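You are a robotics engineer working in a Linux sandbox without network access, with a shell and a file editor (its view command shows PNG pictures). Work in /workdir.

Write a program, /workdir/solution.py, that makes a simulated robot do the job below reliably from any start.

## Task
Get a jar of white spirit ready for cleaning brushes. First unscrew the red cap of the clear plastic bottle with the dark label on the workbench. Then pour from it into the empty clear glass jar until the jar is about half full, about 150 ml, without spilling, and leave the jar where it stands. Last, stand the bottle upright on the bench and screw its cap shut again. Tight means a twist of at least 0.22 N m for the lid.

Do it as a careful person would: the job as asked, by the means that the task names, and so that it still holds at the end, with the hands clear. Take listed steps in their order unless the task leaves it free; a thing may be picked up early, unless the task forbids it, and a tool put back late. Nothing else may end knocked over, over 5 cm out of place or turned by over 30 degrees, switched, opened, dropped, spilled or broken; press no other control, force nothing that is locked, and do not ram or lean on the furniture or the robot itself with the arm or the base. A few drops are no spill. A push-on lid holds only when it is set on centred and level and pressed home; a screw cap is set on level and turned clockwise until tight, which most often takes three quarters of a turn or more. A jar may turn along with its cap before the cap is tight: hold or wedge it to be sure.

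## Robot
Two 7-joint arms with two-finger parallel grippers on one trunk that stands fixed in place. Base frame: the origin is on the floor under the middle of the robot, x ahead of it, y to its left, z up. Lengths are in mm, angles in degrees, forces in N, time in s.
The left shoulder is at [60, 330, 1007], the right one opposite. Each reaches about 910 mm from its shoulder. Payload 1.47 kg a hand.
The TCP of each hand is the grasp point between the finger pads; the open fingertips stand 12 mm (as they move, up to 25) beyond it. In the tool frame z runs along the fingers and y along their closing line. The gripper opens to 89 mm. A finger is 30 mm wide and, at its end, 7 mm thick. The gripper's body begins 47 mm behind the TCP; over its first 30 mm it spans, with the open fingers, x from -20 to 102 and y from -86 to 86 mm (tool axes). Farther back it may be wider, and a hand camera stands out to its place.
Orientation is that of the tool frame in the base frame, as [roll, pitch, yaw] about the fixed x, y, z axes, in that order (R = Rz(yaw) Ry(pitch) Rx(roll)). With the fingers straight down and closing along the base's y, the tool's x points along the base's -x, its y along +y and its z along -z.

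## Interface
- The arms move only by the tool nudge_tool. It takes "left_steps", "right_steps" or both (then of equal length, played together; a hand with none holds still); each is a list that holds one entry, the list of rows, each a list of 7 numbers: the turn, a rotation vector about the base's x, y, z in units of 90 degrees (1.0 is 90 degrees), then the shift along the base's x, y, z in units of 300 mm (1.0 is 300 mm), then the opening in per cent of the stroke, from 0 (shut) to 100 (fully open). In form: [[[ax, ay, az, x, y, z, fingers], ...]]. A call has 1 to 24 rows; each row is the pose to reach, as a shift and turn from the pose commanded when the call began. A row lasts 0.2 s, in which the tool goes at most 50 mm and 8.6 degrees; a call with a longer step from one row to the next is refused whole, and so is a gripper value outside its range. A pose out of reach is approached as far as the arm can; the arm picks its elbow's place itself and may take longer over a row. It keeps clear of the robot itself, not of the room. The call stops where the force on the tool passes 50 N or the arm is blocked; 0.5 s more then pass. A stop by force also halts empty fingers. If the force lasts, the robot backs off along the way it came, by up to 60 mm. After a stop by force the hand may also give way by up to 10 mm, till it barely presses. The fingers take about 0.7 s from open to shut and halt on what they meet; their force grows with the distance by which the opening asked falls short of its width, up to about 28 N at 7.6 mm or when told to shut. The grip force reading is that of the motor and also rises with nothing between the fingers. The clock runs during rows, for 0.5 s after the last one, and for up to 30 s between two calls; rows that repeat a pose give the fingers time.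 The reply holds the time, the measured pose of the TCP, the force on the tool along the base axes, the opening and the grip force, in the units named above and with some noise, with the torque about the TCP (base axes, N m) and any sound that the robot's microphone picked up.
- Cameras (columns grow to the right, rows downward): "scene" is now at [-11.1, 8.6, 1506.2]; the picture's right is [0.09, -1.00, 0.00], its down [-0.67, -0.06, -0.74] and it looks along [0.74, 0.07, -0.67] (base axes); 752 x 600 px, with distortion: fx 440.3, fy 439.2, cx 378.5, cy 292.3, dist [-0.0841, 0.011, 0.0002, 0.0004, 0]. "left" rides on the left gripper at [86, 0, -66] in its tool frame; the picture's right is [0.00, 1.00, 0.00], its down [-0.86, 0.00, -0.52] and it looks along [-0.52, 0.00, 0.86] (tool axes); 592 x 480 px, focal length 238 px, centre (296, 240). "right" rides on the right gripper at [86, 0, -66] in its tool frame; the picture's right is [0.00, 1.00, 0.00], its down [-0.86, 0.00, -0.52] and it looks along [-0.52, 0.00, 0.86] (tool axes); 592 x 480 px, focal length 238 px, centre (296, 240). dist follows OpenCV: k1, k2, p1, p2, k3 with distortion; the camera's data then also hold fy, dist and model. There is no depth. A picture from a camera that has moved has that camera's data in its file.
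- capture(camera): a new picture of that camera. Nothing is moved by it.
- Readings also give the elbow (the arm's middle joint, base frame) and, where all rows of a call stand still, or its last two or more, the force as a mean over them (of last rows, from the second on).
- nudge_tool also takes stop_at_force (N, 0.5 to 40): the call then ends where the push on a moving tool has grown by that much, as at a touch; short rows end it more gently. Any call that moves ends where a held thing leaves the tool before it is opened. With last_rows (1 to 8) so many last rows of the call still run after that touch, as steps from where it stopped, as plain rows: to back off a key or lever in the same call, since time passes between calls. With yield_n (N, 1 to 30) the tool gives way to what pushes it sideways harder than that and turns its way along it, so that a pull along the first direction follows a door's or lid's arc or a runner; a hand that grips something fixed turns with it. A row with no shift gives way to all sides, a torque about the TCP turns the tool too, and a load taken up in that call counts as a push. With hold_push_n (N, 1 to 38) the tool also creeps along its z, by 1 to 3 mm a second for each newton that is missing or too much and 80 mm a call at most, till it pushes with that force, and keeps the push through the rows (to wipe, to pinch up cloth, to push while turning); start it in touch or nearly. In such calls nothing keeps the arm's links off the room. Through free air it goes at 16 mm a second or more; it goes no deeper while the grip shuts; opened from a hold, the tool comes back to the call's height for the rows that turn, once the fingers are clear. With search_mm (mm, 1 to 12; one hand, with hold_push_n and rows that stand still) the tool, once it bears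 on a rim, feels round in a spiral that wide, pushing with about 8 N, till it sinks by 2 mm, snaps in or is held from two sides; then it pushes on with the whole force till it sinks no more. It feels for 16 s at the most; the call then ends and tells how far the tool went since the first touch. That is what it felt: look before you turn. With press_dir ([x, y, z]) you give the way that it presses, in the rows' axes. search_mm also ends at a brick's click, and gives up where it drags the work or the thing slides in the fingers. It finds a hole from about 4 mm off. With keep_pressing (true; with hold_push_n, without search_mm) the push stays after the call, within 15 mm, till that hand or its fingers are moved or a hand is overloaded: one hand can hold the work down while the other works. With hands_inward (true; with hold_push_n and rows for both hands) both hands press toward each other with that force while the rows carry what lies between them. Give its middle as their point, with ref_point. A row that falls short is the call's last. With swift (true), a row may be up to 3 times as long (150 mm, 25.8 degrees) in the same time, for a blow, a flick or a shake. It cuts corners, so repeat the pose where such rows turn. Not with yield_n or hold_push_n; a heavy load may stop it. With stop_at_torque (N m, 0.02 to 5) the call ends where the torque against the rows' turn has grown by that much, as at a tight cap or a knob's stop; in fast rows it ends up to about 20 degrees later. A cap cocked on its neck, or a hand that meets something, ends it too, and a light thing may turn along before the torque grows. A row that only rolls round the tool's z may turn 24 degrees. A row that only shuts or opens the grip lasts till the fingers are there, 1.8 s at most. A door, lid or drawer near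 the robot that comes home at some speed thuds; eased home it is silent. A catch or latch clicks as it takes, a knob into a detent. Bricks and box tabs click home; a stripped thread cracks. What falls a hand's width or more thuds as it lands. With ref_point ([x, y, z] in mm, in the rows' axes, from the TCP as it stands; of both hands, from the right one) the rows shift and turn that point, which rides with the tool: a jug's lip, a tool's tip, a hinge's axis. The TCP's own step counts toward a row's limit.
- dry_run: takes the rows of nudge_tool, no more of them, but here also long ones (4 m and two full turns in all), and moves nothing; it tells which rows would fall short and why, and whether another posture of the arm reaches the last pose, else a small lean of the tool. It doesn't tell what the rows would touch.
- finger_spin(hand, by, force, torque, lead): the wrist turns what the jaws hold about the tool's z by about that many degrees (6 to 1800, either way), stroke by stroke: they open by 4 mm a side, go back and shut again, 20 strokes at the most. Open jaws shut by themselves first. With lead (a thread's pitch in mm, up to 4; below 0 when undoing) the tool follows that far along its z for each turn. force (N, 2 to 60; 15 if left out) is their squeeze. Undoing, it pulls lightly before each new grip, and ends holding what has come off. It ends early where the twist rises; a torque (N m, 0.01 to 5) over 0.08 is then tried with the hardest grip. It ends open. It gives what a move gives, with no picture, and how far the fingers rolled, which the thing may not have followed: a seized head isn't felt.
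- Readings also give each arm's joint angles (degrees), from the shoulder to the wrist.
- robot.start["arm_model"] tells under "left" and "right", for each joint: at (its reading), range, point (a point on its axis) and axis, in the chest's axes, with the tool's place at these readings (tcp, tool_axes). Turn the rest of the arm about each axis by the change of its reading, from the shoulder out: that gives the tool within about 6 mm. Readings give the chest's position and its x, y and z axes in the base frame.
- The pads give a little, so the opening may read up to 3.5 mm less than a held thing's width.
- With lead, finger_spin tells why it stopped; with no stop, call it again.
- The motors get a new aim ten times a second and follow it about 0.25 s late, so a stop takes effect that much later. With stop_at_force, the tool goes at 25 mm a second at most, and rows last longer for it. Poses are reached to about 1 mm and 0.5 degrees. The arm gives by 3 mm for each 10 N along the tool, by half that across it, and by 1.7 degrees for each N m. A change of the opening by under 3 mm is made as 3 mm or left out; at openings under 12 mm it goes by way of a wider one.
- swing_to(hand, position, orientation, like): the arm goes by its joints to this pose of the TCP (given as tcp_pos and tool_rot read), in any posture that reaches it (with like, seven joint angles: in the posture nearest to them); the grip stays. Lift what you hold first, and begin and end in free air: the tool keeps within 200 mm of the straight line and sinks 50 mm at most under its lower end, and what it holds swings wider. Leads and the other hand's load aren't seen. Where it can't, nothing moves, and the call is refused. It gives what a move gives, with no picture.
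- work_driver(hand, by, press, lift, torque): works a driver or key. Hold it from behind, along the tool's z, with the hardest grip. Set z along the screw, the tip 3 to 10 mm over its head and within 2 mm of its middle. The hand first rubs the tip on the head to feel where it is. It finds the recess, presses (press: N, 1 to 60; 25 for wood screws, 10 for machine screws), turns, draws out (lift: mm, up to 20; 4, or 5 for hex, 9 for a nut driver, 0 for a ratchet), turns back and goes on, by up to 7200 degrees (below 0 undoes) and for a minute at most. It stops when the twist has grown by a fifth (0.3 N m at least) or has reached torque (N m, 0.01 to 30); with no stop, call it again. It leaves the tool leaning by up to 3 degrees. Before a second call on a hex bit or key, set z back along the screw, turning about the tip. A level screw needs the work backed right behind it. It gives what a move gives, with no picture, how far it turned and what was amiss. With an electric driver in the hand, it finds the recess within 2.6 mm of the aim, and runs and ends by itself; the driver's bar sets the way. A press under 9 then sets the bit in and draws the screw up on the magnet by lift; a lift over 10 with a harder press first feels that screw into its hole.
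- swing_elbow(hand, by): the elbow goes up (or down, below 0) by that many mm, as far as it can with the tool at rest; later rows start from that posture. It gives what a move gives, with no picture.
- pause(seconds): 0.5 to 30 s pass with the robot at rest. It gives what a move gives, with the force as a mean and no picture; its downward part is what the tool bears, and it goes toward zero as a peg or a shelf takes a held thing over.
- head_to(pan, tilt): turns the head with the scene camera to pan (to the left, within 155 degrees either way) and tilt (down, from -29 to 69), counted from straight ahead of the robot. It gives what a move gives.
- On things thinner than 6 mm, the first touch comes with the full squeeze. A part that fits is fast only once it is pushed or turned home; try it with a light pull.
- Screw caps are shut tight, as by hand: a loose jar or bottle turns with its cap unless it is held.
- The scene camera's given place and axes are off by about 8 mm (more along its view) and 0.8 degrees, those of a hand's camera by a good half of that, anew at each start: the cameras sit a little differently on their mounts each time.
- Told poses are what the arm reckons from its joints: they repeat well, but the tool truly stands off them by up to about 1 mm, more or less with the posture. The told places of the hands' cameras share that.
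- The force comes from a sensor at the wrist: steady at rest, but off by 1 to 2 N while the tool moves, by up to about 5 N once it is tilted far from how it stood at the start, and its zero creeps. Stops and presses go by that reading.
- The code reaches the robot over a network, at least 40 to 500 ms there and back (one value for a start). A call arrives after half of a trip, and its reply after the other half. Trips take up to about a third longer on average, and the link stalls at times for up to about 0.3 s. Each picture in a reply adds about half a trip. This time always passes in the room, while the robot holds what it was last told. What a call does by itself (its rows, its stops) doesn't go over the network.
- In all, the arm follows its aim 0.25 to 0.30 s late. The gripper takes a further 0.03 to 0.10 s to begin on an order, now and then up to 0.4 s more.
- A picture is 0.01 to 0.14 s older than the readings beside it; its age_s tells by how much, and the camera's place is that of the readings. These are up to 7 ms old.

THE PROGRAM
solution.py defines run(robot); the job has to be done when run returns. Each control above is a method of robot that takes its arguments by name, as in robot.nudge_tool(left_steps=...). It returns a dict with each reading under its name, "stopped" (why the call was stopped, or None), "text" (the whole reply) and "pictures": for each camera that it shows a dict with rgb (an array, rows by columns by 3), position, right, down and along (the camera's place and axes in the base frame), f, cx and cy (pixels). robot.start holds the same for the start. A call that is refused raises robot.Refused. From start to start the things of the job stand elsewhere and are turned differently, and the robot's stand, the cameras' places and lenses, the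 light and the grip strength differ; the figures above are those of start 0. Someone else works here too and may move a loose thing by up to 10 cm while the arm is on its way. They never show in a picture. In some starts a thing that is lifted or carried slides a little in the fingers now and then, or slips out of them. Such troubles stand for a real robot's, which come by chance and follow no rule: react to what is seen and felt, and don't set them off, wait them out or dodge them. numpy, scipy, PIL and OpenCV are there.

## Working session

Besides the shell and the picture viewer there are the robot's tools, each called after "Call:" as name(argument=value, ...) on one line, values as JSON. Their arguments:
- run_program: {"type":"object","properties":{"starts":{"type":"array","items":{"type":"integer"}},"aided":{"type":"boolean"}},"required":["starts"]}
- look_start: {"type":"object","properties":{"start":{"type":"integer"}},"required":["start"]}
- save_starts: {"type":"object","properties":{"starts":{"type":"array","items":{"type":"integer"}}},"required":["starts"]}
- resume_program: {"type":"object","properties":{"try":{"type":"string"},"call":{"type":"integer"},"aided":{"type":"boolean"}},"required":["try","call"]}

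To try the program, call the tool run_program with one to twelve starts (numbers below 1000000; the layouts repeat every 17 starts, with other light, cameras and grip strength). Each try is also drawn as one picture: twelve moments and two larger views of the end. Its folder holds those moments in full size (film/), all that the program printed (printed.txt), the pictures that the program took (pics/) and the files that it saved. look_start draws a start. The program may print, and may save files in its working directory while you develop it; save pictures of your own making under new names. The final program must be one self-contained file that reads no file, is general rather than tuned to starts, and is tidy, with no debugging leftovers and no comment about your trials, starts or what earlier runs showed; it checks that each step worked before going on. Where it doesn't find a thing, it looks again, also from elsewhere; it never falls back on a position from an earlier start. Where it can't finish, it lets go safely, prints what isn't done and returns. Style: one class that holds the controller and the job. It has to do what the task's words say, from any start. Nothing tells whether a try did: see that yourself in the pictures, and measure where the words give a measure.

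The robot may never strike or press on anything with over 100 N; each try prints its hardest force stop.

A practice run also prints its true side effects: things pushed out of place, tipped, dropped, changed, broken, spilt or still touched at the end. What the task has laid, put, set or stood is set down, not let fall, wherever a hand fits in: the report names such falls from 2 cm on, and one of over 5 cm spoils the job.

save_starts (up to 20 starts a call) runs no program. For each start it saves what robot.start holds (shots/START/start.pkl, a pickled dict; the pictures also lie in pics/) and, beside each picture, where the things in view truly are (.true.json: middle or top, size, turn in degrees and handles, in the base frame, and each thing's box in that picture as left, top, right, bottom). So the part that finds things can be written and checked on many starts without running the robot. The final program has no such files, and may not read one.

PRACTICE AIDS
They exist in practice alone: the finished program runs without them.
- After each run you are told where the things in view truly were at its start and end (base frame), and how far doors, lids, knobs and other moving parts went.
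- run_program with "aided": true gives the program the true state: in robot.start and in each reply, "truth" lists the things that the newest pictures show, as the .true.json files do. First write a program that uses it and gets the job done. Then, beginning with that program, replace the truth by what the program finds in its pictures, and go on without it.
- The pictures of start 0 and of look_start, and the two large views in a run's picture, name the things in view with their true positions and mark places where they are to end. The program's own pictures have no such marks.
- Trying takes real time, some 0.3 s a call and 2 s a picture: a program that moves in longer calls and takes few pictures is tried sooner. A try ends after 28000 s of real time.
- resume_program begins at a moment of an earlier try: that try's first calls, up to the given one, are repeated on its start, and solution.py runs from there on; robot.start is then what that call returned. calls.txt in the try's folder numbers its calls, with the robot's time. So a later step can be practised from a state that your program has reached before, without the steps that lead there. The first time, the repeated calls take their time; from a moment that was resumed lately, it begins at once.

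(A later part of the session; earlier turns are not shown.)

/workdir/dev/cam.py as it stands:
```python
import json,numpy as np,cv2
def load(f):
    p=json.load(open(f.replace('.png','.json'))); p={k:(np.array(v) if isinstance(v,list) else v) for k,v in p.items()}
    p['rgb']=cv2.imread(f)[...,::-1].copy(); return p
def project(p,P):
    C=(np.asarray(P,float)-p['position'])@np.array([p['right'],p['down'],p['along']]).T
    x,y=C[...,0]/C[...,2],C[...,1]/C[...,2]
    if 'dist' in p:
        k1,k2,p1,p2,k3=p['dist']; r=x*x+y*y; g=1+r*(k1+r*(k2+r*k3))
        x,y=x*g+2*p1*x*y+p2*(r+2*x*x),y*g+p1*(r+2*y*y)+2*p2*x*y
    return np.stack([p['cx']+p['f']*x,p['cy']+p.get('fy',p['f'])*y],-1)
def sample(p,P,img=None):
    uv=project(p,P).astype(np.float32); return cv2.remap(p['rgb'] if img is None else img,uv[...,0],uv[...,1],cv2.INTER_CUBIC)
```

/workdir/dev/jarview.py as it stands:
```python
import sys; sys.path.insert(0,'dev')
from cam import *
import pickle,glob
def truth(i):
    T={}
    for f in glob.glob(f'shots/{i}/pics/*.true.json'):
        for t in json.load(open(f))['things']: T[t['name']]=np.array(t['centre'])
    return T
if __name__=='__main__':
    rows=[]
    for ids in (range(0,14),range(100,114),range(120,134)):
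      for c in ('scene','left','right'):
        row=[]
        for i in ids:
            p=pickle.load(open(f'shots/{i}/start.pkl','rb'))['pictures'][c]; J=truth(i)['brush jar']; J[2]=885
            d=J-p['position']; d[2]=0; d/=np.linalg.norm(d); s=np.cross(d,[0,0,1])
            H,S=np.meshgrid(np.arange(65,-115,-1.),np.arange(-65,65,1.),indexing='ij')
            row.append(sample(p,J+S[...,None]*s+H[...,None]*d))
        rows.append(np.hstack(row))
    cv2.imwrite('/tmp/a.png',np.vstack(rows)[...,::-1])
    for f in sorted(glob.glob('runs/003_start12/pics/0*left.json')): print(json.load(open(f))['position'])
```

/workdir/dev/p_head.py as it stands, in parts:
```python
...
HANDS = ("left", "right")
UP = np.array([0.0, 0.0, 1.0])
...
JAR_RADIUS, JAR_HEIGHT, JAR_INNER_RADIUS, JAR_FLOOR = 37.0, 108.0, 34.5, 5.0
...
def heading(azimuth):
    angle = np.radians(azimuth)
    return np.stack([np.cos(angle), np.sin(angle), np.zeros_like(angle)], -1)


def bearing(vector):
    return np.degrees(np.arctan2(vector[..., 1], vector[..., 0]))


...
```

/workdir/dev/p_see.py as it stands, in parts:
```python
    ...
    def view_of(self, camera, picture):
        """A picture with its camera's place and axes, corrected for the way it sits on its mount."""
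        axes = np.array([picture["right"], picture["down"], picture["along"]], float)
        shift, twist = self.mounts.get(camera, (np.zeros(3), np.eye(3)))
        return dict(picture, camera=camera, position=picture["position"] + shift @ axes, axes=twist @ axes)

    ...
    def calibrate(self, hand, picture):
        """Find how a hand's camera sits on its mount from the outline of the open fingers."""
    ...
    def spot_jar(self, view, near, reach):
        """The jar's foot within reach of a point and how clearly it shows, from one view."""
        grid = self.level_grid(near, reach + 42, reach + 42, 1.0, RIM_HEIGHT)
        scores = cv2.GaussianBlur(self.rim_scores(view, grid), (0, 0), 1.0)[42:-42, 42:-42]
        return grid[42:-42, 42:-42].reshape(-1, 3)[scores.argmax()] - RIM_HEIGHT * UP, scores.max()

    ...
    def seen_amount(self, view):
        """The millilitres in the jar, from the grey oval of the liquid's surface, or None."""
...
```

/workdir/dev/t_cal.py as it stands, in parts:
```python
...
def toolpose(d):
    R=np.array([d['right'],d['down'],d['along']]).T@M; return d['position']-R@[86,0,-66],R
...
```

```bash
cd /workdir; ls runs/009_start16 runs/009_start16/pics | head -120; cat dev/mont.py; cut -c1-200 runs/009_start16/calls.txt | head -100 | tail -30
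```

```text
runs/009_start16:
calls.txt
film
film.png
pics
printed.txt
solution.py

runs/009_start16/pics:
000_left.json
000_left.png
000_right.json
000_right.png
000_scene.json
000_scene.png
006_right.json
006_right.png
007_scene.json
007_scene.png
009_right.json
009_right.png
012_left.json
012_left.png
014_right.json
014_right.png
020_right.json
020_right.png
027_right.json
027_right.png
033_scene.json
033_scene.png
038_right.json
038_right.png
039_left.json
039_left.png
041_left.json
041_left.png
042_right.json
042_right.png
047_right.json
047_right.png
049_right.json
049_right.png
051_right.json
051_right.png
053_right.json
053_right.png
056_right.json
056_right.png
058_right.json
058_right.png
060_right.json
060_right.png
062_right.json
062_right.png
064_right.json
064_right.png
066_right.json
066_right.png
069_right.json
069_right.png
071_right.json
071_right.png
074_right.json
074_right.png
079_right.json
079_right.png
081_right.json
081_right.png
083_right.json
083_right.png
085_right.json
085_right.png
088_right.json
088_right.png
090_right.json
090_right.png
092_right.json
092_right.png
095_right.json
095_right.png
import sys,glob
from PIL import Image, ImageDraw
def mont(files,out='/tmp/a.png',cols=3,scale=1.0,crop=None):
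    ims=[Image.open(f).convert('RGB') for f in files]
    if crop: ims=[i.crop(crop) for i in ims]
    w=int(min(i.width for i in ims)*scale); h=int(min(i.height for i in ims)*scale)
    M=Image.new('RGB',(w*cols,h*((len(ims)+cols-1)//cols)))
    for k,(i,f) in enumerate(zip(ims,files)):
        i=i.resize((w,h),Image.LANCZOS); ImageDraw.Draw(i).text((3,3),f.split('/')[-1],fill=(0,255,255)); M.paste(i,(w*(k%cols),h*(k//cols)))
    M.save(out)
if __name__=='__main__':
    import argparse
    a=argparse.ArgumentParser(); a.add_argument('f',nargs='+'); a.add_argument('-o',default='/tmp/a.png'); a.add_argument('-c',type=int,default=3); a.add_argument('-s',type=float,default=1); a.add_argument('-k')
    a=a.parse_args(); mont(a.f,a.o,a.c,a.s,tuple(map(int,a.k.split(','))) if a.k else None)
61 101.9 s nudge_tool
62 102.0 s capture
63 104.1 s nudge_tool
64 105.2 s pause
65 105.3 s capture
66 107.2 s nudge_tool
67 108.3 s pause
68 109.2 s nudge_tool
69 109.3 s capture
70 110.2 s nudge_tool
71 110.3 s capture
72 111.2 s nudge_tool
73 111.2 s capture
74 112.1 s nudge_tool
75 112.3 s capture
76 113.3 s nudge_tool
77 113.4 s capture
78 114.3 s nudge_tool
79 114.4 s capture
80 115.2 s nudge_tool
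81 115.3 s capture
82 116.6 s nudge_tool
83 117.7 s pause
84 117.8 s capture
85 121.9 s nudge_tool
86 125.7 s nudge_tool
87 127.8 s nudge_tool
88 130.3 s nudge_tool
89 131.1 s nudge_tool
90 135.1 s nudge_tool
```

```bash
cd /workdir; cut -c1-260 runs/009_start0/printed.txt | sed -n '28,200p' | sed 's/TRUE.*lid/lid/'
```

```text
#19 [2s] t=38.5 nudge_tool right p=[614.3, -236.9, 1112.4] F=[0.4, -0.5, -0.2] w=88.8/88.8 q=[-98, 31, 116, 124, -58, 32, 40]
#20 [4s] t=41.3 nudge_tool right p=[650.1, -230.5, 1098.0] F=[0.2, -0.2, 0.3] w=88.8/88.8 q=[-22, 42, 64, 54, -38, 103, 17]
#21 [2s] t=41.3 capture right lid=[650, -230, 1015]/0
    track_jar (True, array([649. ,  -2. , 784.1]))
    check_bottle (array([ 653. , -228.5,  783.6]), 3.4)
#22 [6s] t=46.4 nudge_tool left p=[566.0, -161.2, 913.5] F=[2.6, 0.0, 1.2] w=88.8/88.8 q=[96, 91, -73, 111, 18, -54, 71]
#23 [2s] t=46.4 capture left lid=[650, -230, 1015]/0
    track_jar (False, array([649. ,  -2. , 784.1]))
    check_bottle (array([ 648.9, -231.3,  779.8]), 5.0)
#24 [2s] t=48.2 nudge_tool left p=[605.6, -197.5, 909.0] F=[2.4, 0.7, 0.8] w=88.8/88.8 q=[89, 94, -76, 96, 18, -47, 71]
#25 [1s] t=48.2 capture right lid=[650, -230, 1015]/0
    track_jar (True, array([648. ,   1. , 779.8]))
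    check_bottle (array([ 650.7, -228.9,  779.8]), 1.7)
#26 [2s] t=50.6 nudge_tool left p=[650.6, -229.0, 909.1] F=[2.7, 0.6, 1.2] w=88.8/88.8 q=[79, 96, -77, 78, 20, -39, 68]
#27 [1s] t=51.9 pause left p=[650.4, -228.9, 909.4] F=[2.85, 0.54, 1.16] w=88.8/88.8 q=[79, 96, -77, 78, 20, -39, 68]
#28 [3s] t=53.7 nudge_tool left p=[650.8, -229.2, 909.6] F=[2.81, 0.37, 1.21] w=75.2/88.8 q=[79, 96, -78, 78, 20, -39, 68]
    grip_body (array([ 650.7, -228.9,  779.8]), np.float64(-37.292183340730126))
#29 [2s] t=54.9 nudge_tool right p=[651.1, -229.6, 1058.4] F=[0.2, -0.2, 0.3] w=75.2/52.8 q=[-27, 41, 65, 64, -37, 95, 18]
#30 [1s] t=54.9 capture right lid=[651, -229, 1016]/0 pencil=[800, -620, 784]/0
    track_jar (True, array([648. ,   2. , 779.8]))
    check_bottle (array([ 651.7, -227.8,  779.8]), 1.5)
#31 [3s] t=57.0 nudge_tool right p=[652.2, -228.1, 1023.3] F=[0.1, 0.0, 0.3] w=75.2/52.8 q=[-31, 42, 67, 71, -38, 90, 20]
#32 [3s] t=58.6 nudge_tool right p=[652.2, -228.1, 1023.7] F=[0.12, -0.13, 0.48] w=75.2/34.4 q=[-31, 42, 67, 71, -38, 90, 20]
#33 [63s] t=90.3 finger_spin right p=[652.5, -229.0, 1031.9] F=[-0.1, 0.1, 0.3] w=75.2/33.9 q=[-31, 46, 73, 69, -44, 94, -158] STOP: it has come off its thread and is still held {'fingers rolled': -361.0, 'strokes': 4}
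#34 [4s] t=91.8 nudge_tool right p=[652.4, -229.2, 1043.9] F=[-0.1, 0.3, 0.3] w=75.2/33.9 q=[-30, 45, 73, 66, -43, 96, -159]
#35 [3s] t=93.0 nudge_tool right p=[652.4, -229.6, 1077.3] F=[-0.2, 0.3, 0.3] w=75.2/33.9 q=[-25, 45, 71, 58, -43, 102, -161]
#36 [2s] t=93.0 capture right lid=[653, -230, 1069]/0 pencil=[800, -620, 784]/0
    spot_neck [ 649.9 -229.3  779.8]
    cap_offset [ 1.5  0.3 -3. ]
#37 [14s] t=99.4 nudge_tool right p=[594.4, -457.7, 1108.2] F=[-0.1, 0.0, 0.3] w=75.2/33.9 q=[-129, 18, 117, 114, 4, 45, -40]
#38 [3s] t=100.6 nudge_tool right p=[591.7, -468.3, 1109.9] F=[-0.2, 0.2, 0.2] w=75.2/33.9 q=[-132, 18, 119, 114, 3, 44, -33]
#39 [5s] t=103.0 nudge_tool left p=[652.3, -227.7, 1057.4] F=[2.8, 0.6, -2.3] w=75.2/33.9 q=[80, 74, -76, 83, -3, -38, 72]
#40 [2s] t=104.3 pause left p=[652.3, -227.8, 1057.5] F=[2.74, 0.72, -2.31] w=75.2/33.9 q=[80, 74, -76, 83, -3, -38, 72]
#41 [2s] t=104.3 capture scene lid=[596, -467, 1103]/34 pencil=[800, -620, 784]/0
    track_jar (False, array([648. ,   2. , 779.8]))
#42 [1s] t=104.3 dry_run left every row is in reach
    plan_pour (np.float64(-17.59248606153202), 22)
#43 [7s] t=108.9 nudge_tool left p=[693.5, 140.9, 1054.8] F=[2.9, 0.7, -2.3] w=75.2/33.9 q=[51, 69, -79, 105, -18, -89, 75]
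#44 [6s] t=112.1 nudge_tool right p=[491.5, -97.1, 953.1] F=[-0.2, 0.0, 0.1] w=74.9/33.9 q=[-112, 5, 137, 160, -9, -34, 0]
#45 [2s] t=112.1 capture right lid=[497, -94, 948]/57
    track_jar (True, array([648. ,   2. , 779.8]))
#46 [2s] t=112.1 capture left lid=[497, -94, 948]/57
    find_mouth [112.9   0.9  -0.5]
#47 [10s] t=117.5 nudge_tool left p=[686.1, 117.3, 912.7] F=[2.8, 0.7, -3.0] w=74.9/33.9 q=[64, 96, -93, 112, -16, -80, 41]
#48 [2s] t=117.5 capture left lid=[497, -94, 948]/57
    find_mouth [113.3   0.7   0.2]
#49 [2s] t=117.5 capture right lid=[497, -94, 948]/57
    track_jar (True, array([647. ,   2. , 779.8]))
#50 [18s] t=122.4 nudge_tool left p=[685.6, 120.5, 909.5] F=[2.7, 0.9, -3.6] w=74.9/33.9 q=[69, 97, -96, 116, -23, -71, 24]
#51 [11s] t=123.7 pause left p=[685.6, 120.3, 909.5] F=[2.74, 1.04, -3.55] w=74.9/33.9 q=[69, 97, -96, 116, -23, -72, 24]
#52 [7s] t=124.8 nudge_tool left p=[684.9, 120.3, 912.0] F=[2.7, 1.0, -3.6] w=74.9/33.9 q=[70, 98, -97, 116, -24, -71, 24]
#53 [6s] t=124.8 capture right lid=[497, -94, 948]/57
    seen_amount (None, 'tilt', 85.9)
#54 [13s] t=126.3 nudge_tool left p=[684.9, 119.9, 913.4] F=[2.5, 0.8, -3.6] w=74.9/33.9 q=[70, 98, -98, 116, -24, -71, 23]
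#55 [5s] t=126.3 capture right lid=[497, -94, 948]/57
    seen_amount (None, 'tilt', 86.9)
#56 [13s] t=127.8 nudge_tool left p=[685.2, 119.8, 915.0] F=[2.3, 0.8, -3.7] w=74.9/33.9 q=[70, 98, -98, 116, -25, -70, 23]
#57 [5s] t=127.8 capture right lid=[497, -94, 948]/57
    seen_amount (41.0, 'tilt', 88.2)
#58 [14s] t=129.4 nudge_tool left p=[685.5, 119.7, 915.8] F=[2.6, 1.1, -3.1] w=74.9/33.9 q=[70, 98, -98, 116, -25, -70, 22]
#59 [5s] t=129.4 capture right lid=[497, -94, 948]/57
    seen_amount (46.8, 'tilt', 88.7)
#60 [14s] t=130.9 nudge_tool left p=[685.4, 119.8, 916.9] F=[2.5, 1.3, -3.3] w=74.9/33.9 q=[71, 98, -98, 116, -25, -70, 22]
#61 [5s] t=130.9 capture right lid=[497, -94, 948]/57
    seen_amount (63.5, 'tilt', 89.1)
#62 [12s] t=132.4 nudge_tool left p=[685.5, 119.7, 918.3] F=[2.8, 1.4, -3.1] w=74.9/33.9 q=[71, 98, -99, 116, -26, -70, 22]
#63 [7s] t=132.4 capture right lid=[497, -94, 948]/57
    seen_amount (82.4, 'tilt', 90.0)
#64 [12s] t=133.9 nudge_tool left p=[684.7, 119.5, 918.6] F=[2.8, 1.3, -2.7] w=74.9/33.9 q=[71, 98, -99, 116, -26, -70, 22]
#65 [5s] t=133.9 capture right lid=[497, -94, 948]/57
    seen_amount (94.4, 'tilt', 90.6)
#66 [14s] t=135.6 nudge_tool left p=[684.9, 119.6, 920.4] F=[2.5, 1.3, -2.7] w=74.9/33.9 q=[71, 98, -100, 116, -26, -69, 21]
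#67 [6s] t=135.6 capture right lid=[497, -94, 948]/57
    seen_amount (127.9, 'tilt', 91.3)
#68 [26s] t=138.4 nudge_tool left p=[684.7, 120.1, 900.2] F=[2.7, 1.1, -2.1] w=74.9/33.9 q=[68, 96, -93, 115, -20, -73, 26]
#69 [8s] t=139.8 pause left p=[684.7, 120.1, 900.4] F=[2.63, 1.27, -2.09] w=74.9/33.9 q=[68, 96, -93, 115, -20, -73, 26]
#70 [5s] t=139.8 capture right lid=[497, -94, 948]/57
    seen_amount (111.0, 'tilt', 77.3)
    fill (111.0, np.float64(91.34704969480312))
#71 [11s] t=142.3 nudge_tool left p=[685.4, 120.1, 915.3] F=[2.8, 1.1, -2.6] w=74.9/33.9 q=[70, 98, -98, 116, -25, -70, 23]
#72 [11s] t=143.7 pause left p=[685.4, 120.0, 915.8] F=[2.87, 1.31, -2.39] w=74.9/33.9 q=[70, 98, -98, 116, -25, -70, 23]
#73 [8s] t=144.7 nudge_tool left p=[684.7, 120.1, 917.7] F=[2.8, 1.0, -2.5] w=74.9/33.9 q=[71, 98, -99, 116, -26, -70, 22]
#74 [4s] t=144.7 capture right lid=[497, -94, 948]/57
    seen_amount (112.2, 'tilt', 89.8)
#75 [9s] t=146.2 nudge_tool left p=[684.8, 120.0, 919.4] F=[2.9, 1.1, -2.3] w=74.9/33.9 q=[71, 99, -100, 116, -26, -70, 22]
#76 [4s] t=146.2 capture right lid=[497, -94, 948]/57
    seen_amount (115.9, 'tilt', 90.7)
#77 [10s] t=147.8 nudge_tool left p=[685.0, 119.0, 921.6] F=[3.0, 1.2, -2.5] w=74.9/33.9 q=[71, 99, -100, 116, -26, -69, 22]
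#78 [5s] t=147.8 capture right lid=[497, -94, 948]/57
    seen_amount (121.3, 'tilt', 91.8)
#79 [10s] t=149.4 nudge_tool left p=[685.3, 118.9, 923.3] F=[2.7, 1.2, -2.2] w=74.9/33.9 q=[71, 99, -100, 116, -27, -69, 21]
#80 [5s] t=149.4 capture right lid=[497, -94, 948]/57
    seen_amount (140.1, 'tilt', 92.9)
#81 [23s] t=152.1 nudge_tool left p=[684.7, 119.4, 902.9] F=[2.5, 0.4, -1.9] w=74.9/33.9 q=[69, 96, -94, 116, -21, -73, 26]
#82 [11s] t=153.4 pause left p=[685.3, 120.2, 902.9] F=[2.55, 1.19, -1.81] w=74.9/33.9 q=[68, 96, -94, 116, -21, -73, 26]
#83 [4s] t=153.4 capture right lid=[497, -94, 948]/57
    seen_amount (151.2, 'tilt', 78.9)
    fill (151.2, np.float64(92.93837654875519))
#84 [14s] t=158.1 nudge_tool left p=[692.6, 143.2, 1054.8] F=[2.7, 0.5, -0.6] w=74.9/33.9 q=[49, 63, -73, 106, -22, -88, 68]
#85 [11s] t=161.6 nudge_tool right p=[591.8, -468.4, 1110.1] F=[-0.5, 0.1, 0.4] w=74.9/33.9 q=[-140, 15, 124, 115, 8, 44, -37]
#86 [7s] t=164.4 nudge_tool left p=[652.3, -227.6, 1063.4] F=[2.7, 1.0, -0.3] w=74.9/33.9 q=[79, 70, -71, 83, -2, -38, 64]
#87 [2s] t=164.4 capture left lid=[596, -467, 1103]/35 pencil=[800, -620, 784]/0
    find_mouth [112.4   1.2  -0.2]
#88 [6s] t=167.2 nudge_tool left p=[652.5, -227.5, 917.8] F=[2.7, 0.9, -0.7] w=74.9/33.9 q=[77, 90, -70, 78, 20, -41, 59]
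#89 [7s] t=169.5 nudge_tool left p=[652.7, -227.4, 909.4] F=[2.8, 0.4, 2.2] w=74.9/33.9 q=[77, 91, -70, 77, 21, -41, 58] STOP: stopped in row 7 (left hand): the force on the tool changed by as much as was asked
#90 [3s] t=171.0 nudge_tool left p=[652.8, -227.4, 909.4] F=[2.59, 0.65, 1.34] w=88.8/33.9 q=[77, 91, -70, 77, 21, -41, 58]
#91 [2s] t=172.0 nudge_tool left p=[651.6, -227.6, 909.5] F=[3.1, 0.6, 1.0] w=88.8/33.9 q=[77, 91, -69, 77, 21, -41, 58]
#92 [2s] t=172.0 capture left lid=[596, -467, 1103]/35 pencil=[800, -620, 784]/0
    find_mouth [112.8   1.3   0.1]
#93 [2s] t=173.7 nudge_tool left p=[651.4, -227.8, 909.8] F=[2.6, 0.7, 0.9] w=88.8/33.9 q=[77, 91, -69, 77, 21, -41, 58]
#94 [4s] t=175.6 nudge_tool left p=[651.6, -228.3, 910.0] F=[2.59, 1.2, 1.27] w=74.9/33.9 q=[77, 91, -69, 77, 21, -41, 58]
#95 [14s] t=181.3 nudge_tool right p=[652.1, -237.4, 1081.7] F=[-0.5, 0.1, 0.2] w=74.9/33.9 q=[-169, -28, 176, 60, 4, 92, -175]
#96 [3s] t=182.4 nudge_tool right p=[651.8, -236.4, 1081.4] F=[-0.3, 0.0, 0.3] w=74.9/33.9 q=[-169, -28, 175, 60, 4, 92, -175] {'right hand out of reach, approached as far as the arm can': 'row 1 (row 1: joint 3, 7 at its end (1 is at the shoulder); short by 9
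Not done: closing the bottle, as the right hand's move ended early: out of reach.
#97 [3s] t=183.8 nudge_tool right p=[651.8, -236.4, 1081.3] F=[-0.39, 0.02, 0.36] w=74.9/52.8 q=[-169, -28, 175, 60, 4, 92, -175] {'heard': 'thud'}
#98 [10s] t=189.5 nudge_tool right p=[519.5, -280.1, 1190.2] F=[-0.1, -0.2, 0.2] w=74.9/88.8 q=[-144, 34, 155, 125, -10, 46, -6]
#99 [2s] t=190.9 nudge_tool left p=[651.6, -228.1, 909.9] F=[2.58, 0.9, 1.19] w=88.8/88.8 q=[77, 91, -69, 77, 21, -41, 58]
#100 [3s] t=192.4 nudge_tool left p=[595.5, -186.0, 910.0] F=[2.8, 0.7, 1.4] w=88.8/88.8 q=[88, 85, -66, 99, 20, -52, 58]
#101 [6s] t=197.4 nudge_tool left p=[679.1, 399.5, 1190.0] F=[2.4, 1.2, -0.2] w=88.8/88.8 q=[55, 36, -90, 122, -33, -59, 60]
The jar holds about 151 ml.
real end 13:21:22                                                                                                                                                                                                                                                   
```

```bash
cd /workdir/runs/009_start16/pics; python3 ../../../dev/mont.py 042_right.png 051_right.png 062_right.png 066_right.png 069_right.png 071_right.png 074_right.png 083_right.png 095_right.png -c 3 -s 2.2 -k 200,60,400,260
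```

```text
(no output)
```

View /tmp/a.png

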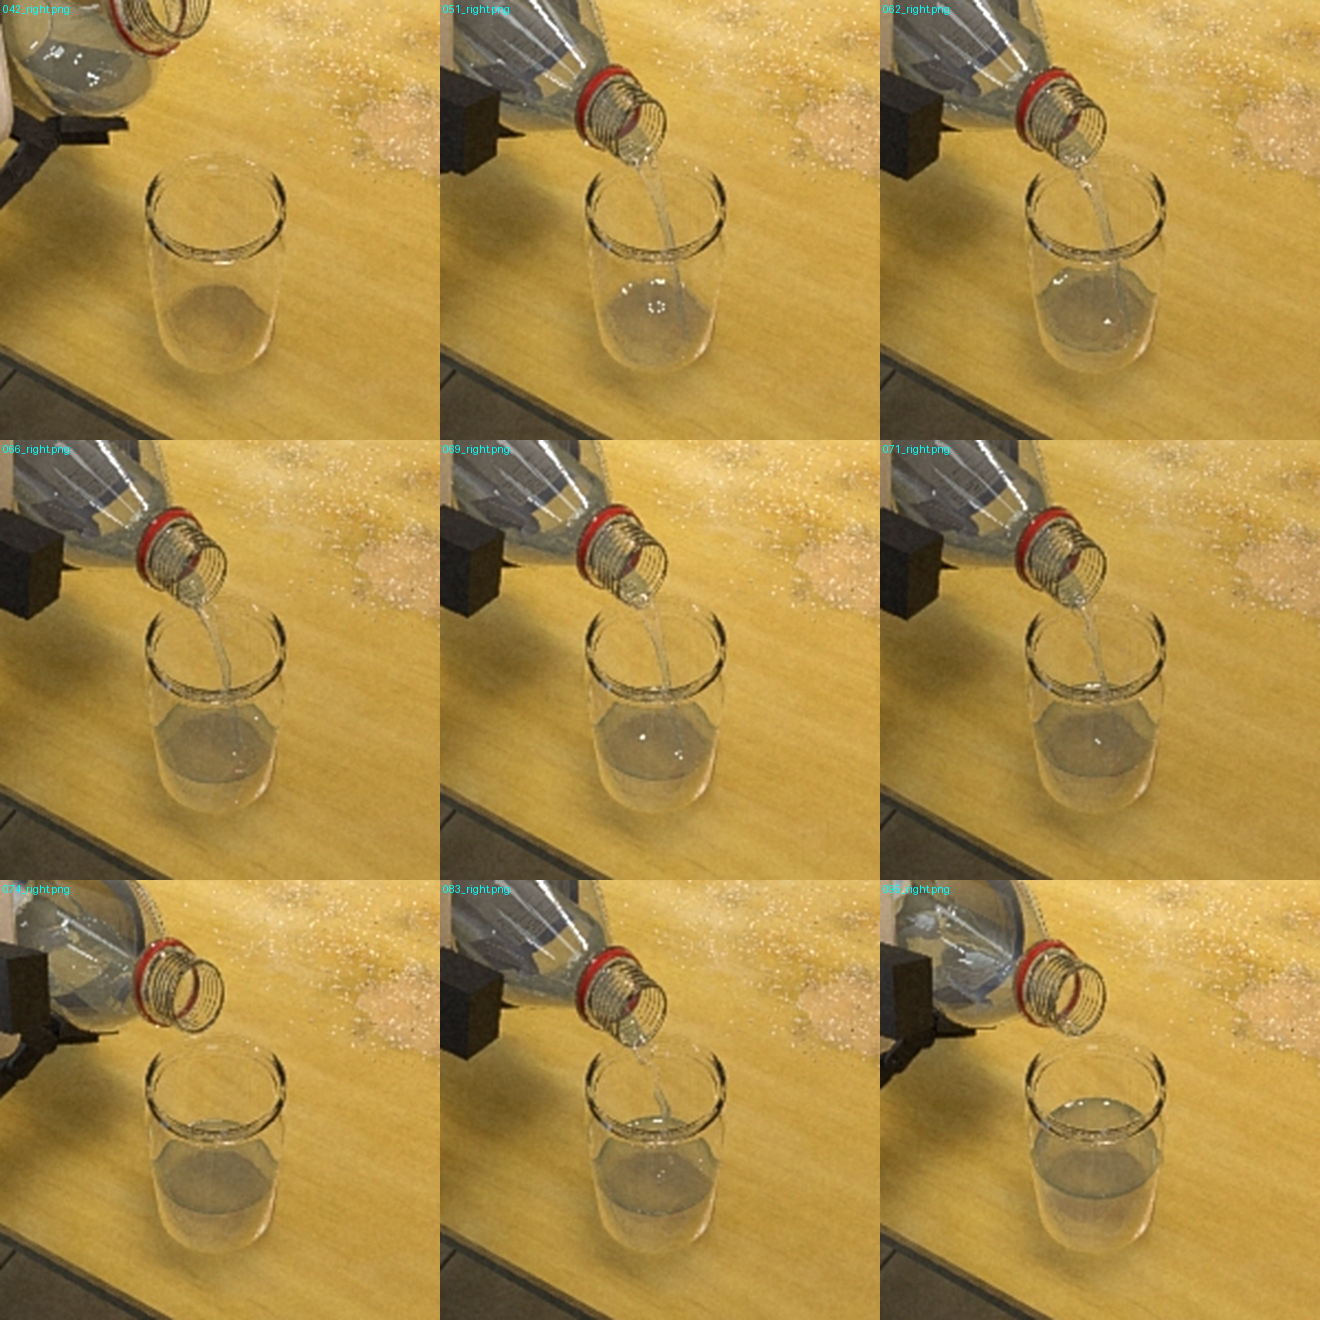

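```bash
cd /workdir; sed -n 1,40p dev/t_close.py; sed -n 1,30p dev/t_see.py; sed -n 1,25p dev/t_cal.py; cat runs/009_start16/pics/095_right.json
```

```text
import sys; sys.path.insert(0,'dev')
from t_see import *
from cam import load
st=pickle.load(open('shots/12/start.pkl','rb')); s=mk(st); s.bench=780; s.bottle=np.array([587.,-164,780]); s.jar=np.array([641.,259,780])
print({h:(m[0],Rotation.from_matrix(m[1]).as_rotvec(degrees=True)) for h,m in s.mounts.items()})
def V(f): return s.view_of(f.split('_')[-1][:-4],load('runs/'+f))
for f in ['003_start12/pics/'+n+'.png' for n in '004_left 007_left 018_right 020_right 023_right'.split()]+['005_start12/pics/055_left.png','005_start12/pics/048_right.png']:
    v=V(f); print(f,[ (a,round(b,2)) for a,b in (s.fit_outline([(v,p)],CAPPED_OUTLINE,s.bottle,sl) for p in s.red_patches(v) for sl in (200,np.array([.3,200,200]))) if b<3 and span(a-s.bottle)<100])
for f in ['004_start12/pics/034_right.png','005_start12/pics/035_right.png','005_start12/pics/043_right.png']:
    v=V(f); t0=time.time(); print(f,s.spot_neck(v,12),s.spot_neck(v,120),time.time()-t0)
    ax=v['axes']; d=load('runs/'+f); M=np.array([[0,1,0],[-.857,0,-.515],[-.515,0,.857]]); R=np.array([d['right'],d['down'],d['along']]).T@M; p=d['position']-R@[86,0,-66]; s.pose=lambda h:(p,R); print('   cap',s.cap_offset(v))
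for f in ['003_start12/pics/015_left.png']+['004_start12/pics/'+n+'_left.png' for n in '035 062 133 143'.split()]:
    d=load('runs/'+f); M=np.array([[0,1,0],[-.857,0,-.515],[-.515,0,.857]]); R=np.array([d['right'],d['down'],d['along']]).T@M; p=d['position']-R@[86,0,-66]; s.pose=lambda h:(p,R); s.look=lambda c:V(f); s.mouth=np.array([118.,0,0]); s.find_mouth(); print(f,s.mouth)
sys.exit()
for f in sorted(glob.glob('runs/004_start12/pics/*_right.png'))[1:]:
    v=V(f[5:]); j,q=s.spot_jar(v,np.array([641.,259,780]),30); s.jar=np.array([641.,259,780]); a=s.seen_amount(v); s.jar=j; print(f[-13:],j,round(float(q),2),a,s.seen_amount(v))
import sys,glob,pickle,time; sys.path.insert(0,'dev')
exec(open('dev/final.py').read()); P=lambda: WhiteSpiritJob.__new__(WhiteSpiritJob)
from jarview import truth
np.set_printoptions(precision=1,suppress=True,linewidth=200)
def mk(st):
    s=P(); s.mounts={}; s.pose=lambda h:(np.array(st[h+'_tcp_pos']),Rotation.from_euler('xyz',st[h+'_tool_rot'],degrees=True).as_matrix())
    for h in ('left','right'): s.calibrate(h,st['pictures'][h])
    return s
if __name__=='__main__':
  EB=[];EJ=[];PX=[]
  for i in sorted(int(f.split('/')[1]) for f in glob.glob('shots/*')):
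    st=pickle.load(open(f'shots/{i}/start.pkl','rb')); T=truth(i); t0=time.time(); s=mk(st)
    V=[s.view_of(c,p) for c,p in st['pictures'].items()]
    B=T['white spirit bottle']*[1,1,0]+780*UP; J=T['brush jar']*[1,1,0]+780*UP
    b=s.search_bottle(V); s.bottle=B if b is None else b; s.bench=s.bottle[2]; j=s.search_jar(V)
    t1=time.time()-t0
    s.bench=780; s.bottle=B; o=[]
    for v in V:
        g=s.level_grid((720,0),380,760,2.,RIM_HEIGHT); sc=s.rim_scores(v,g); far=span(g-J)>45
        f,q=s.spot_jar(v,J,30); o.append(f'{q:.2f}/{sc[far].max():.2f}')
        if v['camera']!='scene' and q>.3:
            d=J-v['position']; el=np.degrees(np.arctan2(-d[2]-102,span(d))); d[2]=0; d/=np.linalg.norm(d); EJ.append([(f-J)@d,np.cross(d,f-J)[2],el])
        if v['camera']!='scene':
            k=s.spot_red(v,CAPPED_OUTLINE,B,(.3,100,100))[0]
            if k is not None: d=B-v['position']; d[2]=0; d/=np.linalg.norm(d); PX.append([(k-B)@d,np.cross(d,k-B)[2]])
    if b is not None: EB.append(b-B)
    print(i,len(s.mounts),None if b is None else b-B,None if j is None else (j-J)[:2],*o,f'{t1:.1f}s')
  print('B',np.mean(EB,0),np.std(EB,0)); print('spot',np.median(PX,0),np.std(PX,0),len(PX)); EJ=np.array(EJ)
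  for lo in (25,35,45,55): m=(EJ[:,2]>lo)&(EJ[:,2]<=lo+10); print(lo,m.sum(),EJ[m].mean(0),EJ[m].std(0))
import sys; sys.path.insert(0,'dev')
from t_see import *
from cam import load
M=np.array([[0,1,0],[-.857,0,-.515],[-.515,0,.857]])
def toolpose(d):
    R=np.array([d['right'],d['down'],d['along']]).T@M; return d['position']-R@[86,0,-66],R
if __name__=='__main__':
  st=pickle.load(open('shots/12/start.pkl','rb'))
  for h in HANDS:
    p=st['pictures'][h]; R=Rotation.from_euler('xyz',st[h+'_tool_rot'],degrees=True).as_matrix(); print(h,((p['position']-st[h+'_tcp_pos'])@R).round(2).tolist(),(np.array([p['right'],p['down'],p['along']])@R).round(3).tolist(),p['f'],p['cx'],p['cy'])
  for f in ['shots/12/pics/000_left.png']+['runs/003_start12/pics/'+n+'.png' for n in '000_left 004_left 007_left 009_left 012_left 000_right 018_right 020_right 023_right'.split()]:
    d=load(f); s=P(); s.mounts={}; s.pose=lambda h:toolpose(d); s.calibrate('x',d); print(f,[(m[0],Rotation.from_matrix(m[1]).as_rotvec(degrees=True)) for m in s.mounts.values()])
{"position": [454.0, -114.0, 1060.3], "right": [0.5055, -0.8628, 0.0017], "down": [-0.7696, -0.4517, -0.4514], "along": [0.3902, 0.2269, -0.8923], "f": 237.9, "cx": 296.0, "cy": 240.0, "age_s": 0.049}
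```

```bash
cd /workdir; cat dev/cam.py | head -40; cat > dev/t_level.py <<'EOF'
import sys,re; sys.path.insert(0,'dev')
from t_cal import *
from PIL import Image
def setup(run):
    s=P(); s.mounts={}
    for h in HANDS:
        d=load(f'{run}/pics/000_{h}.png'); s.pose=lambda h:toolpose(d); s.calibrate(h,d)
    return s
def unwrap(s,v,levels=np.arange(0,100,.5)):
    "rows: level (top=high); columns: angle round the jar's inner wall, 0 = nearest to the camera"
    a=bearing(v['position']-s.jar)+np.arange(-180,180,2.)
    pts=s.jar+levels[::-1,None,None]*UP+JAR_INNER_RADIUS*heading(a)[None]
    return s.sample(v,v['rgb'],pts)
if __name__=='__main__':
    run=sys.argv[1]; s=setup(run); J=np.array(list(map(float,sys.argv[2].split(','))))
    s.bench=J[2]; ims=[]
    for n in sys.argv[3:]:
        v=s.view_of('right',load(f'{run}/pics/{n}_right.png')); s.jar=J; j,q=s.spot_jar(v,J,20); s.jar=j
        print(n,j,round(float(q),2),s.seen_amount(v))
        u=unwrap(s,v); u[::20,:6]=(255,0,0); ims.append(u)
    while len(ims)%3: ims.append(0*u)
    Image.fromarray(np.vstack([np.hstack(ims[i:i+3]) for i in range(0,len(ims),3)])).resize((540*2,len(ims)//3*400),Image.LANCZOS).save('/tmp/a.png')
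EOF
python3 dev/t_level.py runs/009_start16 621,-13,780 042 051 062 066 069 071 074 083 095
```

```text
import json,numpy as np,cv2
def load(f):
    p=json.load(open(f.replace('.png','.json'))); p={k:(np.array(v) if isinstance(v,list) else v) for k,v in p.items()}
    p['rgb']=cv2.imread(f)[...,::-1].copy(); return p
def project(p,P):
    C=(np.asarray(P,float)-p['position'])@np.array([p['right'],p['down'],p['along']]).T
    x,y=C[...,0]/C[...,2],C[...,1]/C[...,2]
    if 'dist' in p:
        k1,k2,p1,p2,k3=p['dist']; r=x*x+y*y; g=1+r*(k1+r*(k2+r*k3))
        x,y=x*g+2*p1*x*y+p2*(r+2*x*x),y*g+p1*(r+2*y*y)+2*p2*x*y
    return np.stack([p['cx']+p['f']*x,p['cy']+p.get('fy',p['f'])*y],-1)
def sample(p,P,img=None):
    uv=project(p,P).astype(np.float32); return cv2.remap(p['rgb'] if img is None else img,uv[...,0],uv[...,1],cv2.INTER_CUBIC)
042 [622. -13. 780.] 0.52 None
051 [622. -14. 780.] 0.51 38.81297482513716
062 [623. -13. 780.] 0.51 65.45307623007659
066 [623. -13. 780.] 0.51 87.82854393879285
069 [623. -13. 780.] 0.52 112.23911685253941
071 [623. -13. 780.] 0.51 119.55717899908491
074 [623. -13. 780.] 0.51 96.28341766389597
083 [623. -13. 780.] 0.46 89.74449872118093
095 [623. -13. 780.] 0.42 126.97450757702143
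```

View /tmp/a.png

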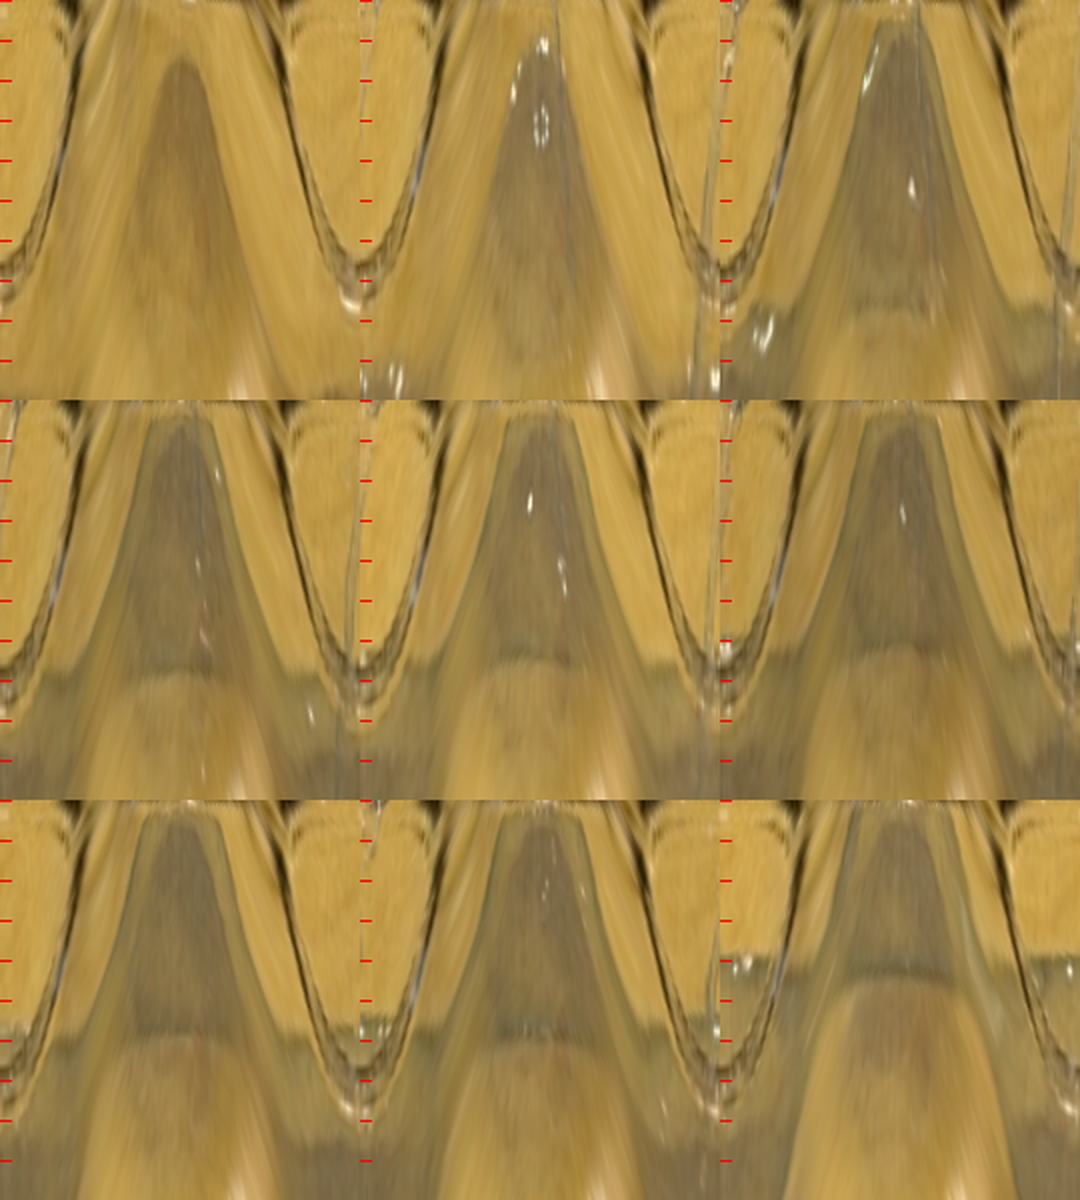

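```bash
cd /workdir; ls runs/009_start16/film; for s in 5 7 15 3 8 11; do echo == $s; grep -v '^    ' runs/009_start$s/printed.txt | tail -12 | cut -c1-250 | sed 's/TRUE.*lid/lid/'; done
```

```text
00_0s.png
01_9s.png
02_23s.png
03_28s.png
04_71s.png
05_75s.png
06_89s.png
07_95s.png
08_107s.png
09_113s.png
10_130s.png
11_135s.png
== 5
#37 [7s] t=98.8 nudge_tool right p=[612.9, -155.2, 1086.1] F=[0.1, 0.1, 0.1] w=73.6/34.3 q=[-20, 64, 111, 64, -81, 122, -175] {'right hand out of reach, approached as far as the arm can': 'row 5 (row 5: joint 7 at its end (1 is at the shoulder); shor
Not done: pouring, as the right hand's move ended early: out of reach.
#38 [5s] t=100.2 nudge_tool right p=[612.6, -155.0, 1086.0] F=[0.3, 0.5, 0.1] w=73.6/34.3 q=[-19, 67, 116, 64, -86, 125, -175] {'right hand out of reach, approached as far as the arm can': 'row 2 (row 2: joint 7 at its end (1 is at the shoulder); sho
Not done: standing the bottle, as the right hand's move ended early: out of reach.
#39 [3s] t=101.8 nudge_tool right p=[612.7, -155.3, 1086.0] F=[0.31, 0.52, 0.14] w=73.6/53.2 q=[-19, 67, 116, 64, -86, 125, -175] {'heard': 'thud'}
#40 [3s] t=103.5 nudge_tool right p=[612.8, -156.0, 1087.8] F=[0.0, 0.2, 0.1] w=73.6/88.7 q=[-19, 67, 116, 64, -86, 125, -176] {'right hand out of reach, approached as far as the arm can': 'row 1 (row 1: joint 7 at its end (1 is at the shoulder); sho
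Not done: clearing the right hand, as the right hand's move ended early: out of reach.
#41 [3s] t=105.1 nudge_tool left p=[619.3, -118.8, 912.1] F=[0.42, 0.63, 1.84] w=88.7/88.7 q=[82, 85, -68, 105, 13, -63, 64]
#42 [4s] t=107.5 nudge_tool left p=[565.5, -75.1, 911.4] F=[0.5, 0.6, 2.0] w=88.7/88.7 q=[89, 82, -66, 121, 14, -72, 64]
#43 [5s] t=112.1 nudge_tool left p=[680.2, 400.5, 1190.7] F=[1.4, 0.8, 2.2] w=88.7/88.7 q=[54, 44, -95, 120, -34, -63, 70]
The jar holds about 0 ml.
real end 13:13:32                                                                                                                                                                                                                                         
== 7
#37 [6s] t=92.0 nudge_tool right p=[612.7, -154.8, 1085.3] F=[0.3, 0.2, -1.0] w=74.8/34.3 q=[-20, 65, 112, 64, -83, 123, -175] {'right hand out of reach, approached as far as the arm can': 'row 5 (row 5: joint 7 at its end (1 is at the shoulder); sho
Not done: pouring, as the right hand's move ended early: out of reach.
#38 [4s] t=93.3 nudge_tool right p=[612.2, -155.3, 1085.2] F=[0.5, -0.5, -0.5] w=74.8/34.3 q=[-17, 70, 120, 65, -91, 128, -175] {'right hand out of reach, approached as far as the arm can': 'row 2 (row 2: joint 7 at its end (1 is at the shoulder); sh
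Not done: standing the bottle, as the right hand's move ended early: out of reach.
#39 [3s] t=94.7 nudge_tool right p=[612.5, -155.2, 1085.2] F=[0.46, -0.41, -0.33] w=74.8/53.0 q=[-17, 70, 120, 65, -91, 128, -176] {'heard': 'thud, thud'}
#40 [3s] t=96.3 nudge_tool right p=[612.4, -156.5, 1087.1] F=[0.3, -0.2, -0.5] w=74.8/88.7 q=[-17, 71, 121, 64, -93, 129, -175] {'right hand out of reach, approached as far as the arm can': 'row 1 (row 1: joint 7 at its end (1 is at the shoulder); sh
Not done: clearing the right hand, as the right hand's move ended early: out of reach.
#41 [2s] t=97.8 nudge_tool left p=[620.9, -119.5, 910.3] F=[0.11, -0.57, -0.2] w=88.4/88.7 q=[82, 85, -67, 104, 14, -63, 63]
#42 [3s] t=99.2 nudge_tool left p=[566.1, -76.0, 910.1] F=[0.1, -0.4, -0.2] w=88.4/88.7 q=[89, 82, -66, 121, 14, -72, 64]
#43 [6s] t=103.7 nudge_tool left p=[679.8, 399.9, 1189.6] F=[0.1, -0.5, -0.3] w=88.4/88.7 q=[54, 44, -95, 121, -33, -63, 69]
The jar holds about 0 ml.
real end 13:13:17                                                                                                                                                                                                                                         
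== 15
#37 [5s] t=90.1 nudge_tool right p=[562.4, -317.3, 1082.9] F=[0.0, 0.0, 0.1] w=73.3/34.0 q=[-43, 81, 133, 88, -86, 135, -175] {'right hand out of reach, approached as far as the arm can': 'row 4 (row 4: joint 7 at its end (1 is at the shoulder); shor
Not done: pouring, as the right hand's move ended early: out of reach.
#38 [3s] t=91.3 nudge_tool right p=[562.1, -317.1, 1082.9] F=[-0.1, 0.0, 0.3] w=73.3/34.0 q=[-43, 81, 133, 88, -86, 135, -175] {'right hand out of reach, approached as far as the arm can': 'row 2 (row 2: joint 7 at its end (1 is at the shoulder); sho
Not done: standing the bottle, as the right hand's move ended early: out of reach.
#39 [4s] t=92.7 nudge_tool right p=[562.1, -317.1, 1082.9] F=[0.02, 0.07, 0.21] w=73.3/52.7 q=[-43, 81, 133, 88, -86, 135, -175] {'heard': 'thud'}
#40 [3s] t=93.9 nudge_tool right p=[562.1, -317.6, 1089.3] F=[0.0, -0.2, 0.4] w=73.3/88.8 q=[-42, 81, 134, 86, -88, 137, -176] {'right hand out of reach, approached as far as the arm can': 'row 2 (row 2: joint 7 at its end (1 is at the shoulder); sho
Not done: clearing the right hand, as the right hand's move ended early: out of reach.
#41 [3s] t=95.2 nudge_tool left p=[566.4, -289.7, 909.6] F=[-0.08, 0.46, 0.28] w=88.8/88.8 q=[72, 73, -27, 74, 31, -48, 6]
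#42 [2s] t=96.6 nudge_tool left p=[512.1, -245.2, 910.0] F=[-0.1, 0.3, -0.1] w=88.8/88.8 q=[77, 62, -24, 97, 29, -60, 8]
#43 [8s] t=102.0 nudge_tool left p=[679.2, 399.9, 1190.3] F=[-0.3, 0.1, 0.6] w=88.8/88.8 q=[41, 10, -59, 127, -24, -47, 26]
The jar holds about 0 ml.
real end 13:13:22                                                                                                                                                                                                                                         
== 3
#37 [5s] t=87.3 nudge_tool right p=[592.5, -314.6, 1086.1] F=[0.5, 0.4, -0.4] w=73.3/34.4 q=[-40, 77, 129, 81, -89, 132, -175] {'right hand out of reach, approached as far as the arm can': 'row 5 (row 5: joint 7 at its end (1 is at the shoulder); sho
Not done: pouring, as the right hand's move ended early: out of reach.
#38 [3s] t=88.5 nudge_tool right p=[592.3, -314.6, 1086.2] F=[0.2, 0.2, -0.1] w=73.3/34.4 q=[-41, 77, 129, 81, -89, 132, -175] {'right hand out of reach, approached as far as the arm can': 'row 2 (row 2: joint 7 at its end (1 is at the shoulder); sho
Not done: standing the bottle, as the right hand's move ended early: out of reach.
#39 [3s] t=89.9 nudge_tool right p=[592.3, -314.6, 1086.2] F=[0.22, 0.26, -0.1] w=73.3/53.3 q=[-41, 77, 129, 81, -89, 132, -175] {'heard': 'thud'}
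#40 [3s] t=91.4 nudge_tool right p=[592.5, -314.7, 1088.5] F=[0.2, 0.3, -0.1] w=73.3/88.7 q=[-41, 76, 128, 81, -88, 131, -176] {'right hand out of reach, approached as far as the arm can': 'row 1 (row 1: joint 7 at its end (1 is at the shoulder); sho
Not done: clearing the right hand, as the right hand's move ended early: out of reach.
#41 [2s] t=92.8 nudge_tool left p=[601.2, -281.6, 912.5] F=[-0.23, 2.88, 2.94] w=88.7/88.7 q=[78, 92, -71, 73, 14, -46, 64]
#42 [2s] t=94.1 nudge_tool left p=[554.6, -229.4, 912.1] F=[-0.4, 2.6, 2.7] w=88.7/88.7 q=[88, 87, -68, 97, 13, -58, 64]
#43 [6s] t=99.1 nudge_tool left p=[679.9, 399.9, 1190.5] F=[-1.0, 2.1, -0.1] w=88.7/88.7 q=[54, 44, -95, 121, -33, -63, 70]
The jar holds about 0 ml.
real end 13:13:35                                                                                                                                                                                                                                         
== 8
#21 [4s] t=67.3 nudge_tool right p=[594.3, -192.2, 1045.5] F=[-0.1, 0.1, 0.1] w=74.8/34.0 q=[-41, 44, 87, 82, -44, 94, -163]
#22 [2s] t=68.4 nudge_tool right p=[594.2, -193.1, 1078.6] F=[-0.1, 0.2, 0.0] w=74.8/34.0 q=[-38, 42, 86, 76, -42, 98, -165]
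#23 [2s] t=68.4 capture right lid=[596, -193, 1069]/0
Not done: unscrewing the cap, as the open neck and the cap in the hand are not both seen.
#24 [3s] t=70.1 nudge_tool right p=[594.2, -192.9, 1078.6] F=[0.0, 0.17, 0.11] w=74.8/52.9 q=[-38, 42, 86, 76, -42, 98, -165]
#25 [4s] t=71.9 nudge_tool right p=[583.8, -205.1, 1103.3] F=[0.2, -0.1, 0.1] w=74.8/88.8 q=[-26, 73, 128, 76, -90, 133, -175] {'right hand out of reach, approached as far as the arm can': 'row 5 (row 5: joint 7 at its end (1 is at the shoulder); sho
Not done: clearing the right hand, as the right hand's move ended early: out of reach.
#26 [3s] t=73.1 nudge_tool left p=[594.1, -191.0, 910.7] F=[-0.42, -1.08, -1.48] w=88.3/88.8 q=[84, 88, -69, 97, 14, -58, 64]
#27 [2s] t=74.4 nudge_tool left p=[543.5, -141.8, 910.7] F=[-0.6, -1.3, -1.4] w=88.3/88.8 q=[93, 84, -68, 115, 14, -68, 65]
#28 [6s] t=78.9 nudge_tool left p=[679.0, 399.8, 1190.5] F=[-0.9, -1.9, -0.8] w=88.3/88.8 q=[54, 45, -96, 121, -33, -64, 70]
The jar holds about 0 ml.
real end 13:12:29                                                                                                                                                                                                                                         
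== 11
#37 [5s] t=86.9 nudge_tool right p=[579.6, -312.7, 1086.0] F=[-0.1, 0.0, 0.0] w=74.2/34.6 q=[-45, 74, 126, 85, -83, 128, -175] {'right hand out of reach, approached as far as the arm can': 'row 5 (row 5: joint 7 at its end (1 is at the shoulder); sho
Not done: pouring, as the right hand's move ended early: out of reach.
#38 [3s] t=88.2 nudge_tool right p=[579.7, -314.4, 1085.9] F=[0.1, 0.1, 0.2] w=74.2/34.6 q=[-42, 78, 131, 85, -89, 134, -175] {'right hand out of reach, approached as far as the arm can': 'row 2 (row 2: joint 7 at its end (1 is at the shoulder); shor
Not done: standing the bottle, as the right hand's move ended early: out of reach.
#39 [3s] t=89.5 nudge_tool right p=[579.6, -314.3, 1085.9] F=[0.04, 0.12, 0.25] w=74.2/53.8 q=[-42, 78, 131, 85, -89, 134, -175] {'heard': 'thud'}
#40 [2s] t=90.6 nudge_tool right p=[579.3, -315.3, 1089.5] F=[0.0, 0.2, 0.2] w=74.2/88.3 q=[-41, 78, 131, 83, -89, 134, -175] {'right hand out of reach, approached as far as the arm can': 'row 2 (row 2: joint 7 at its end (1 is at the shoulder); shor
Not done: clearing the right hand, as the right hand's move ended early: out of reach.
#41 [2s] t=91.9 nudge_tool left p=[589.5, -279.3, 911.8] F=[-0.77, -1.42, 4.5] w=89.0/88.3 q=[80, 91, -71, 77, 14, -48, 64]
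#42 [2s] t=93.2 nudge_tool left p=[543.1, -227.0, 912.3] F=[-0.5, -1.4, 4.2] w=89.0/88.3 q=[91, 87, -69, 99, 14, -60, 66]
#43 [7s] t=98.2 nudge_tool left p=[679.4, 399.8, 1189.9] F=[-1.0, -2.2, 5.0] w=89.0/88.3 q=[54, 44, -95, 121, -33, -63, 69]
The jar holds about 0 ml.
real end 13:13:33                                                                                                                                                                                                                                         
```

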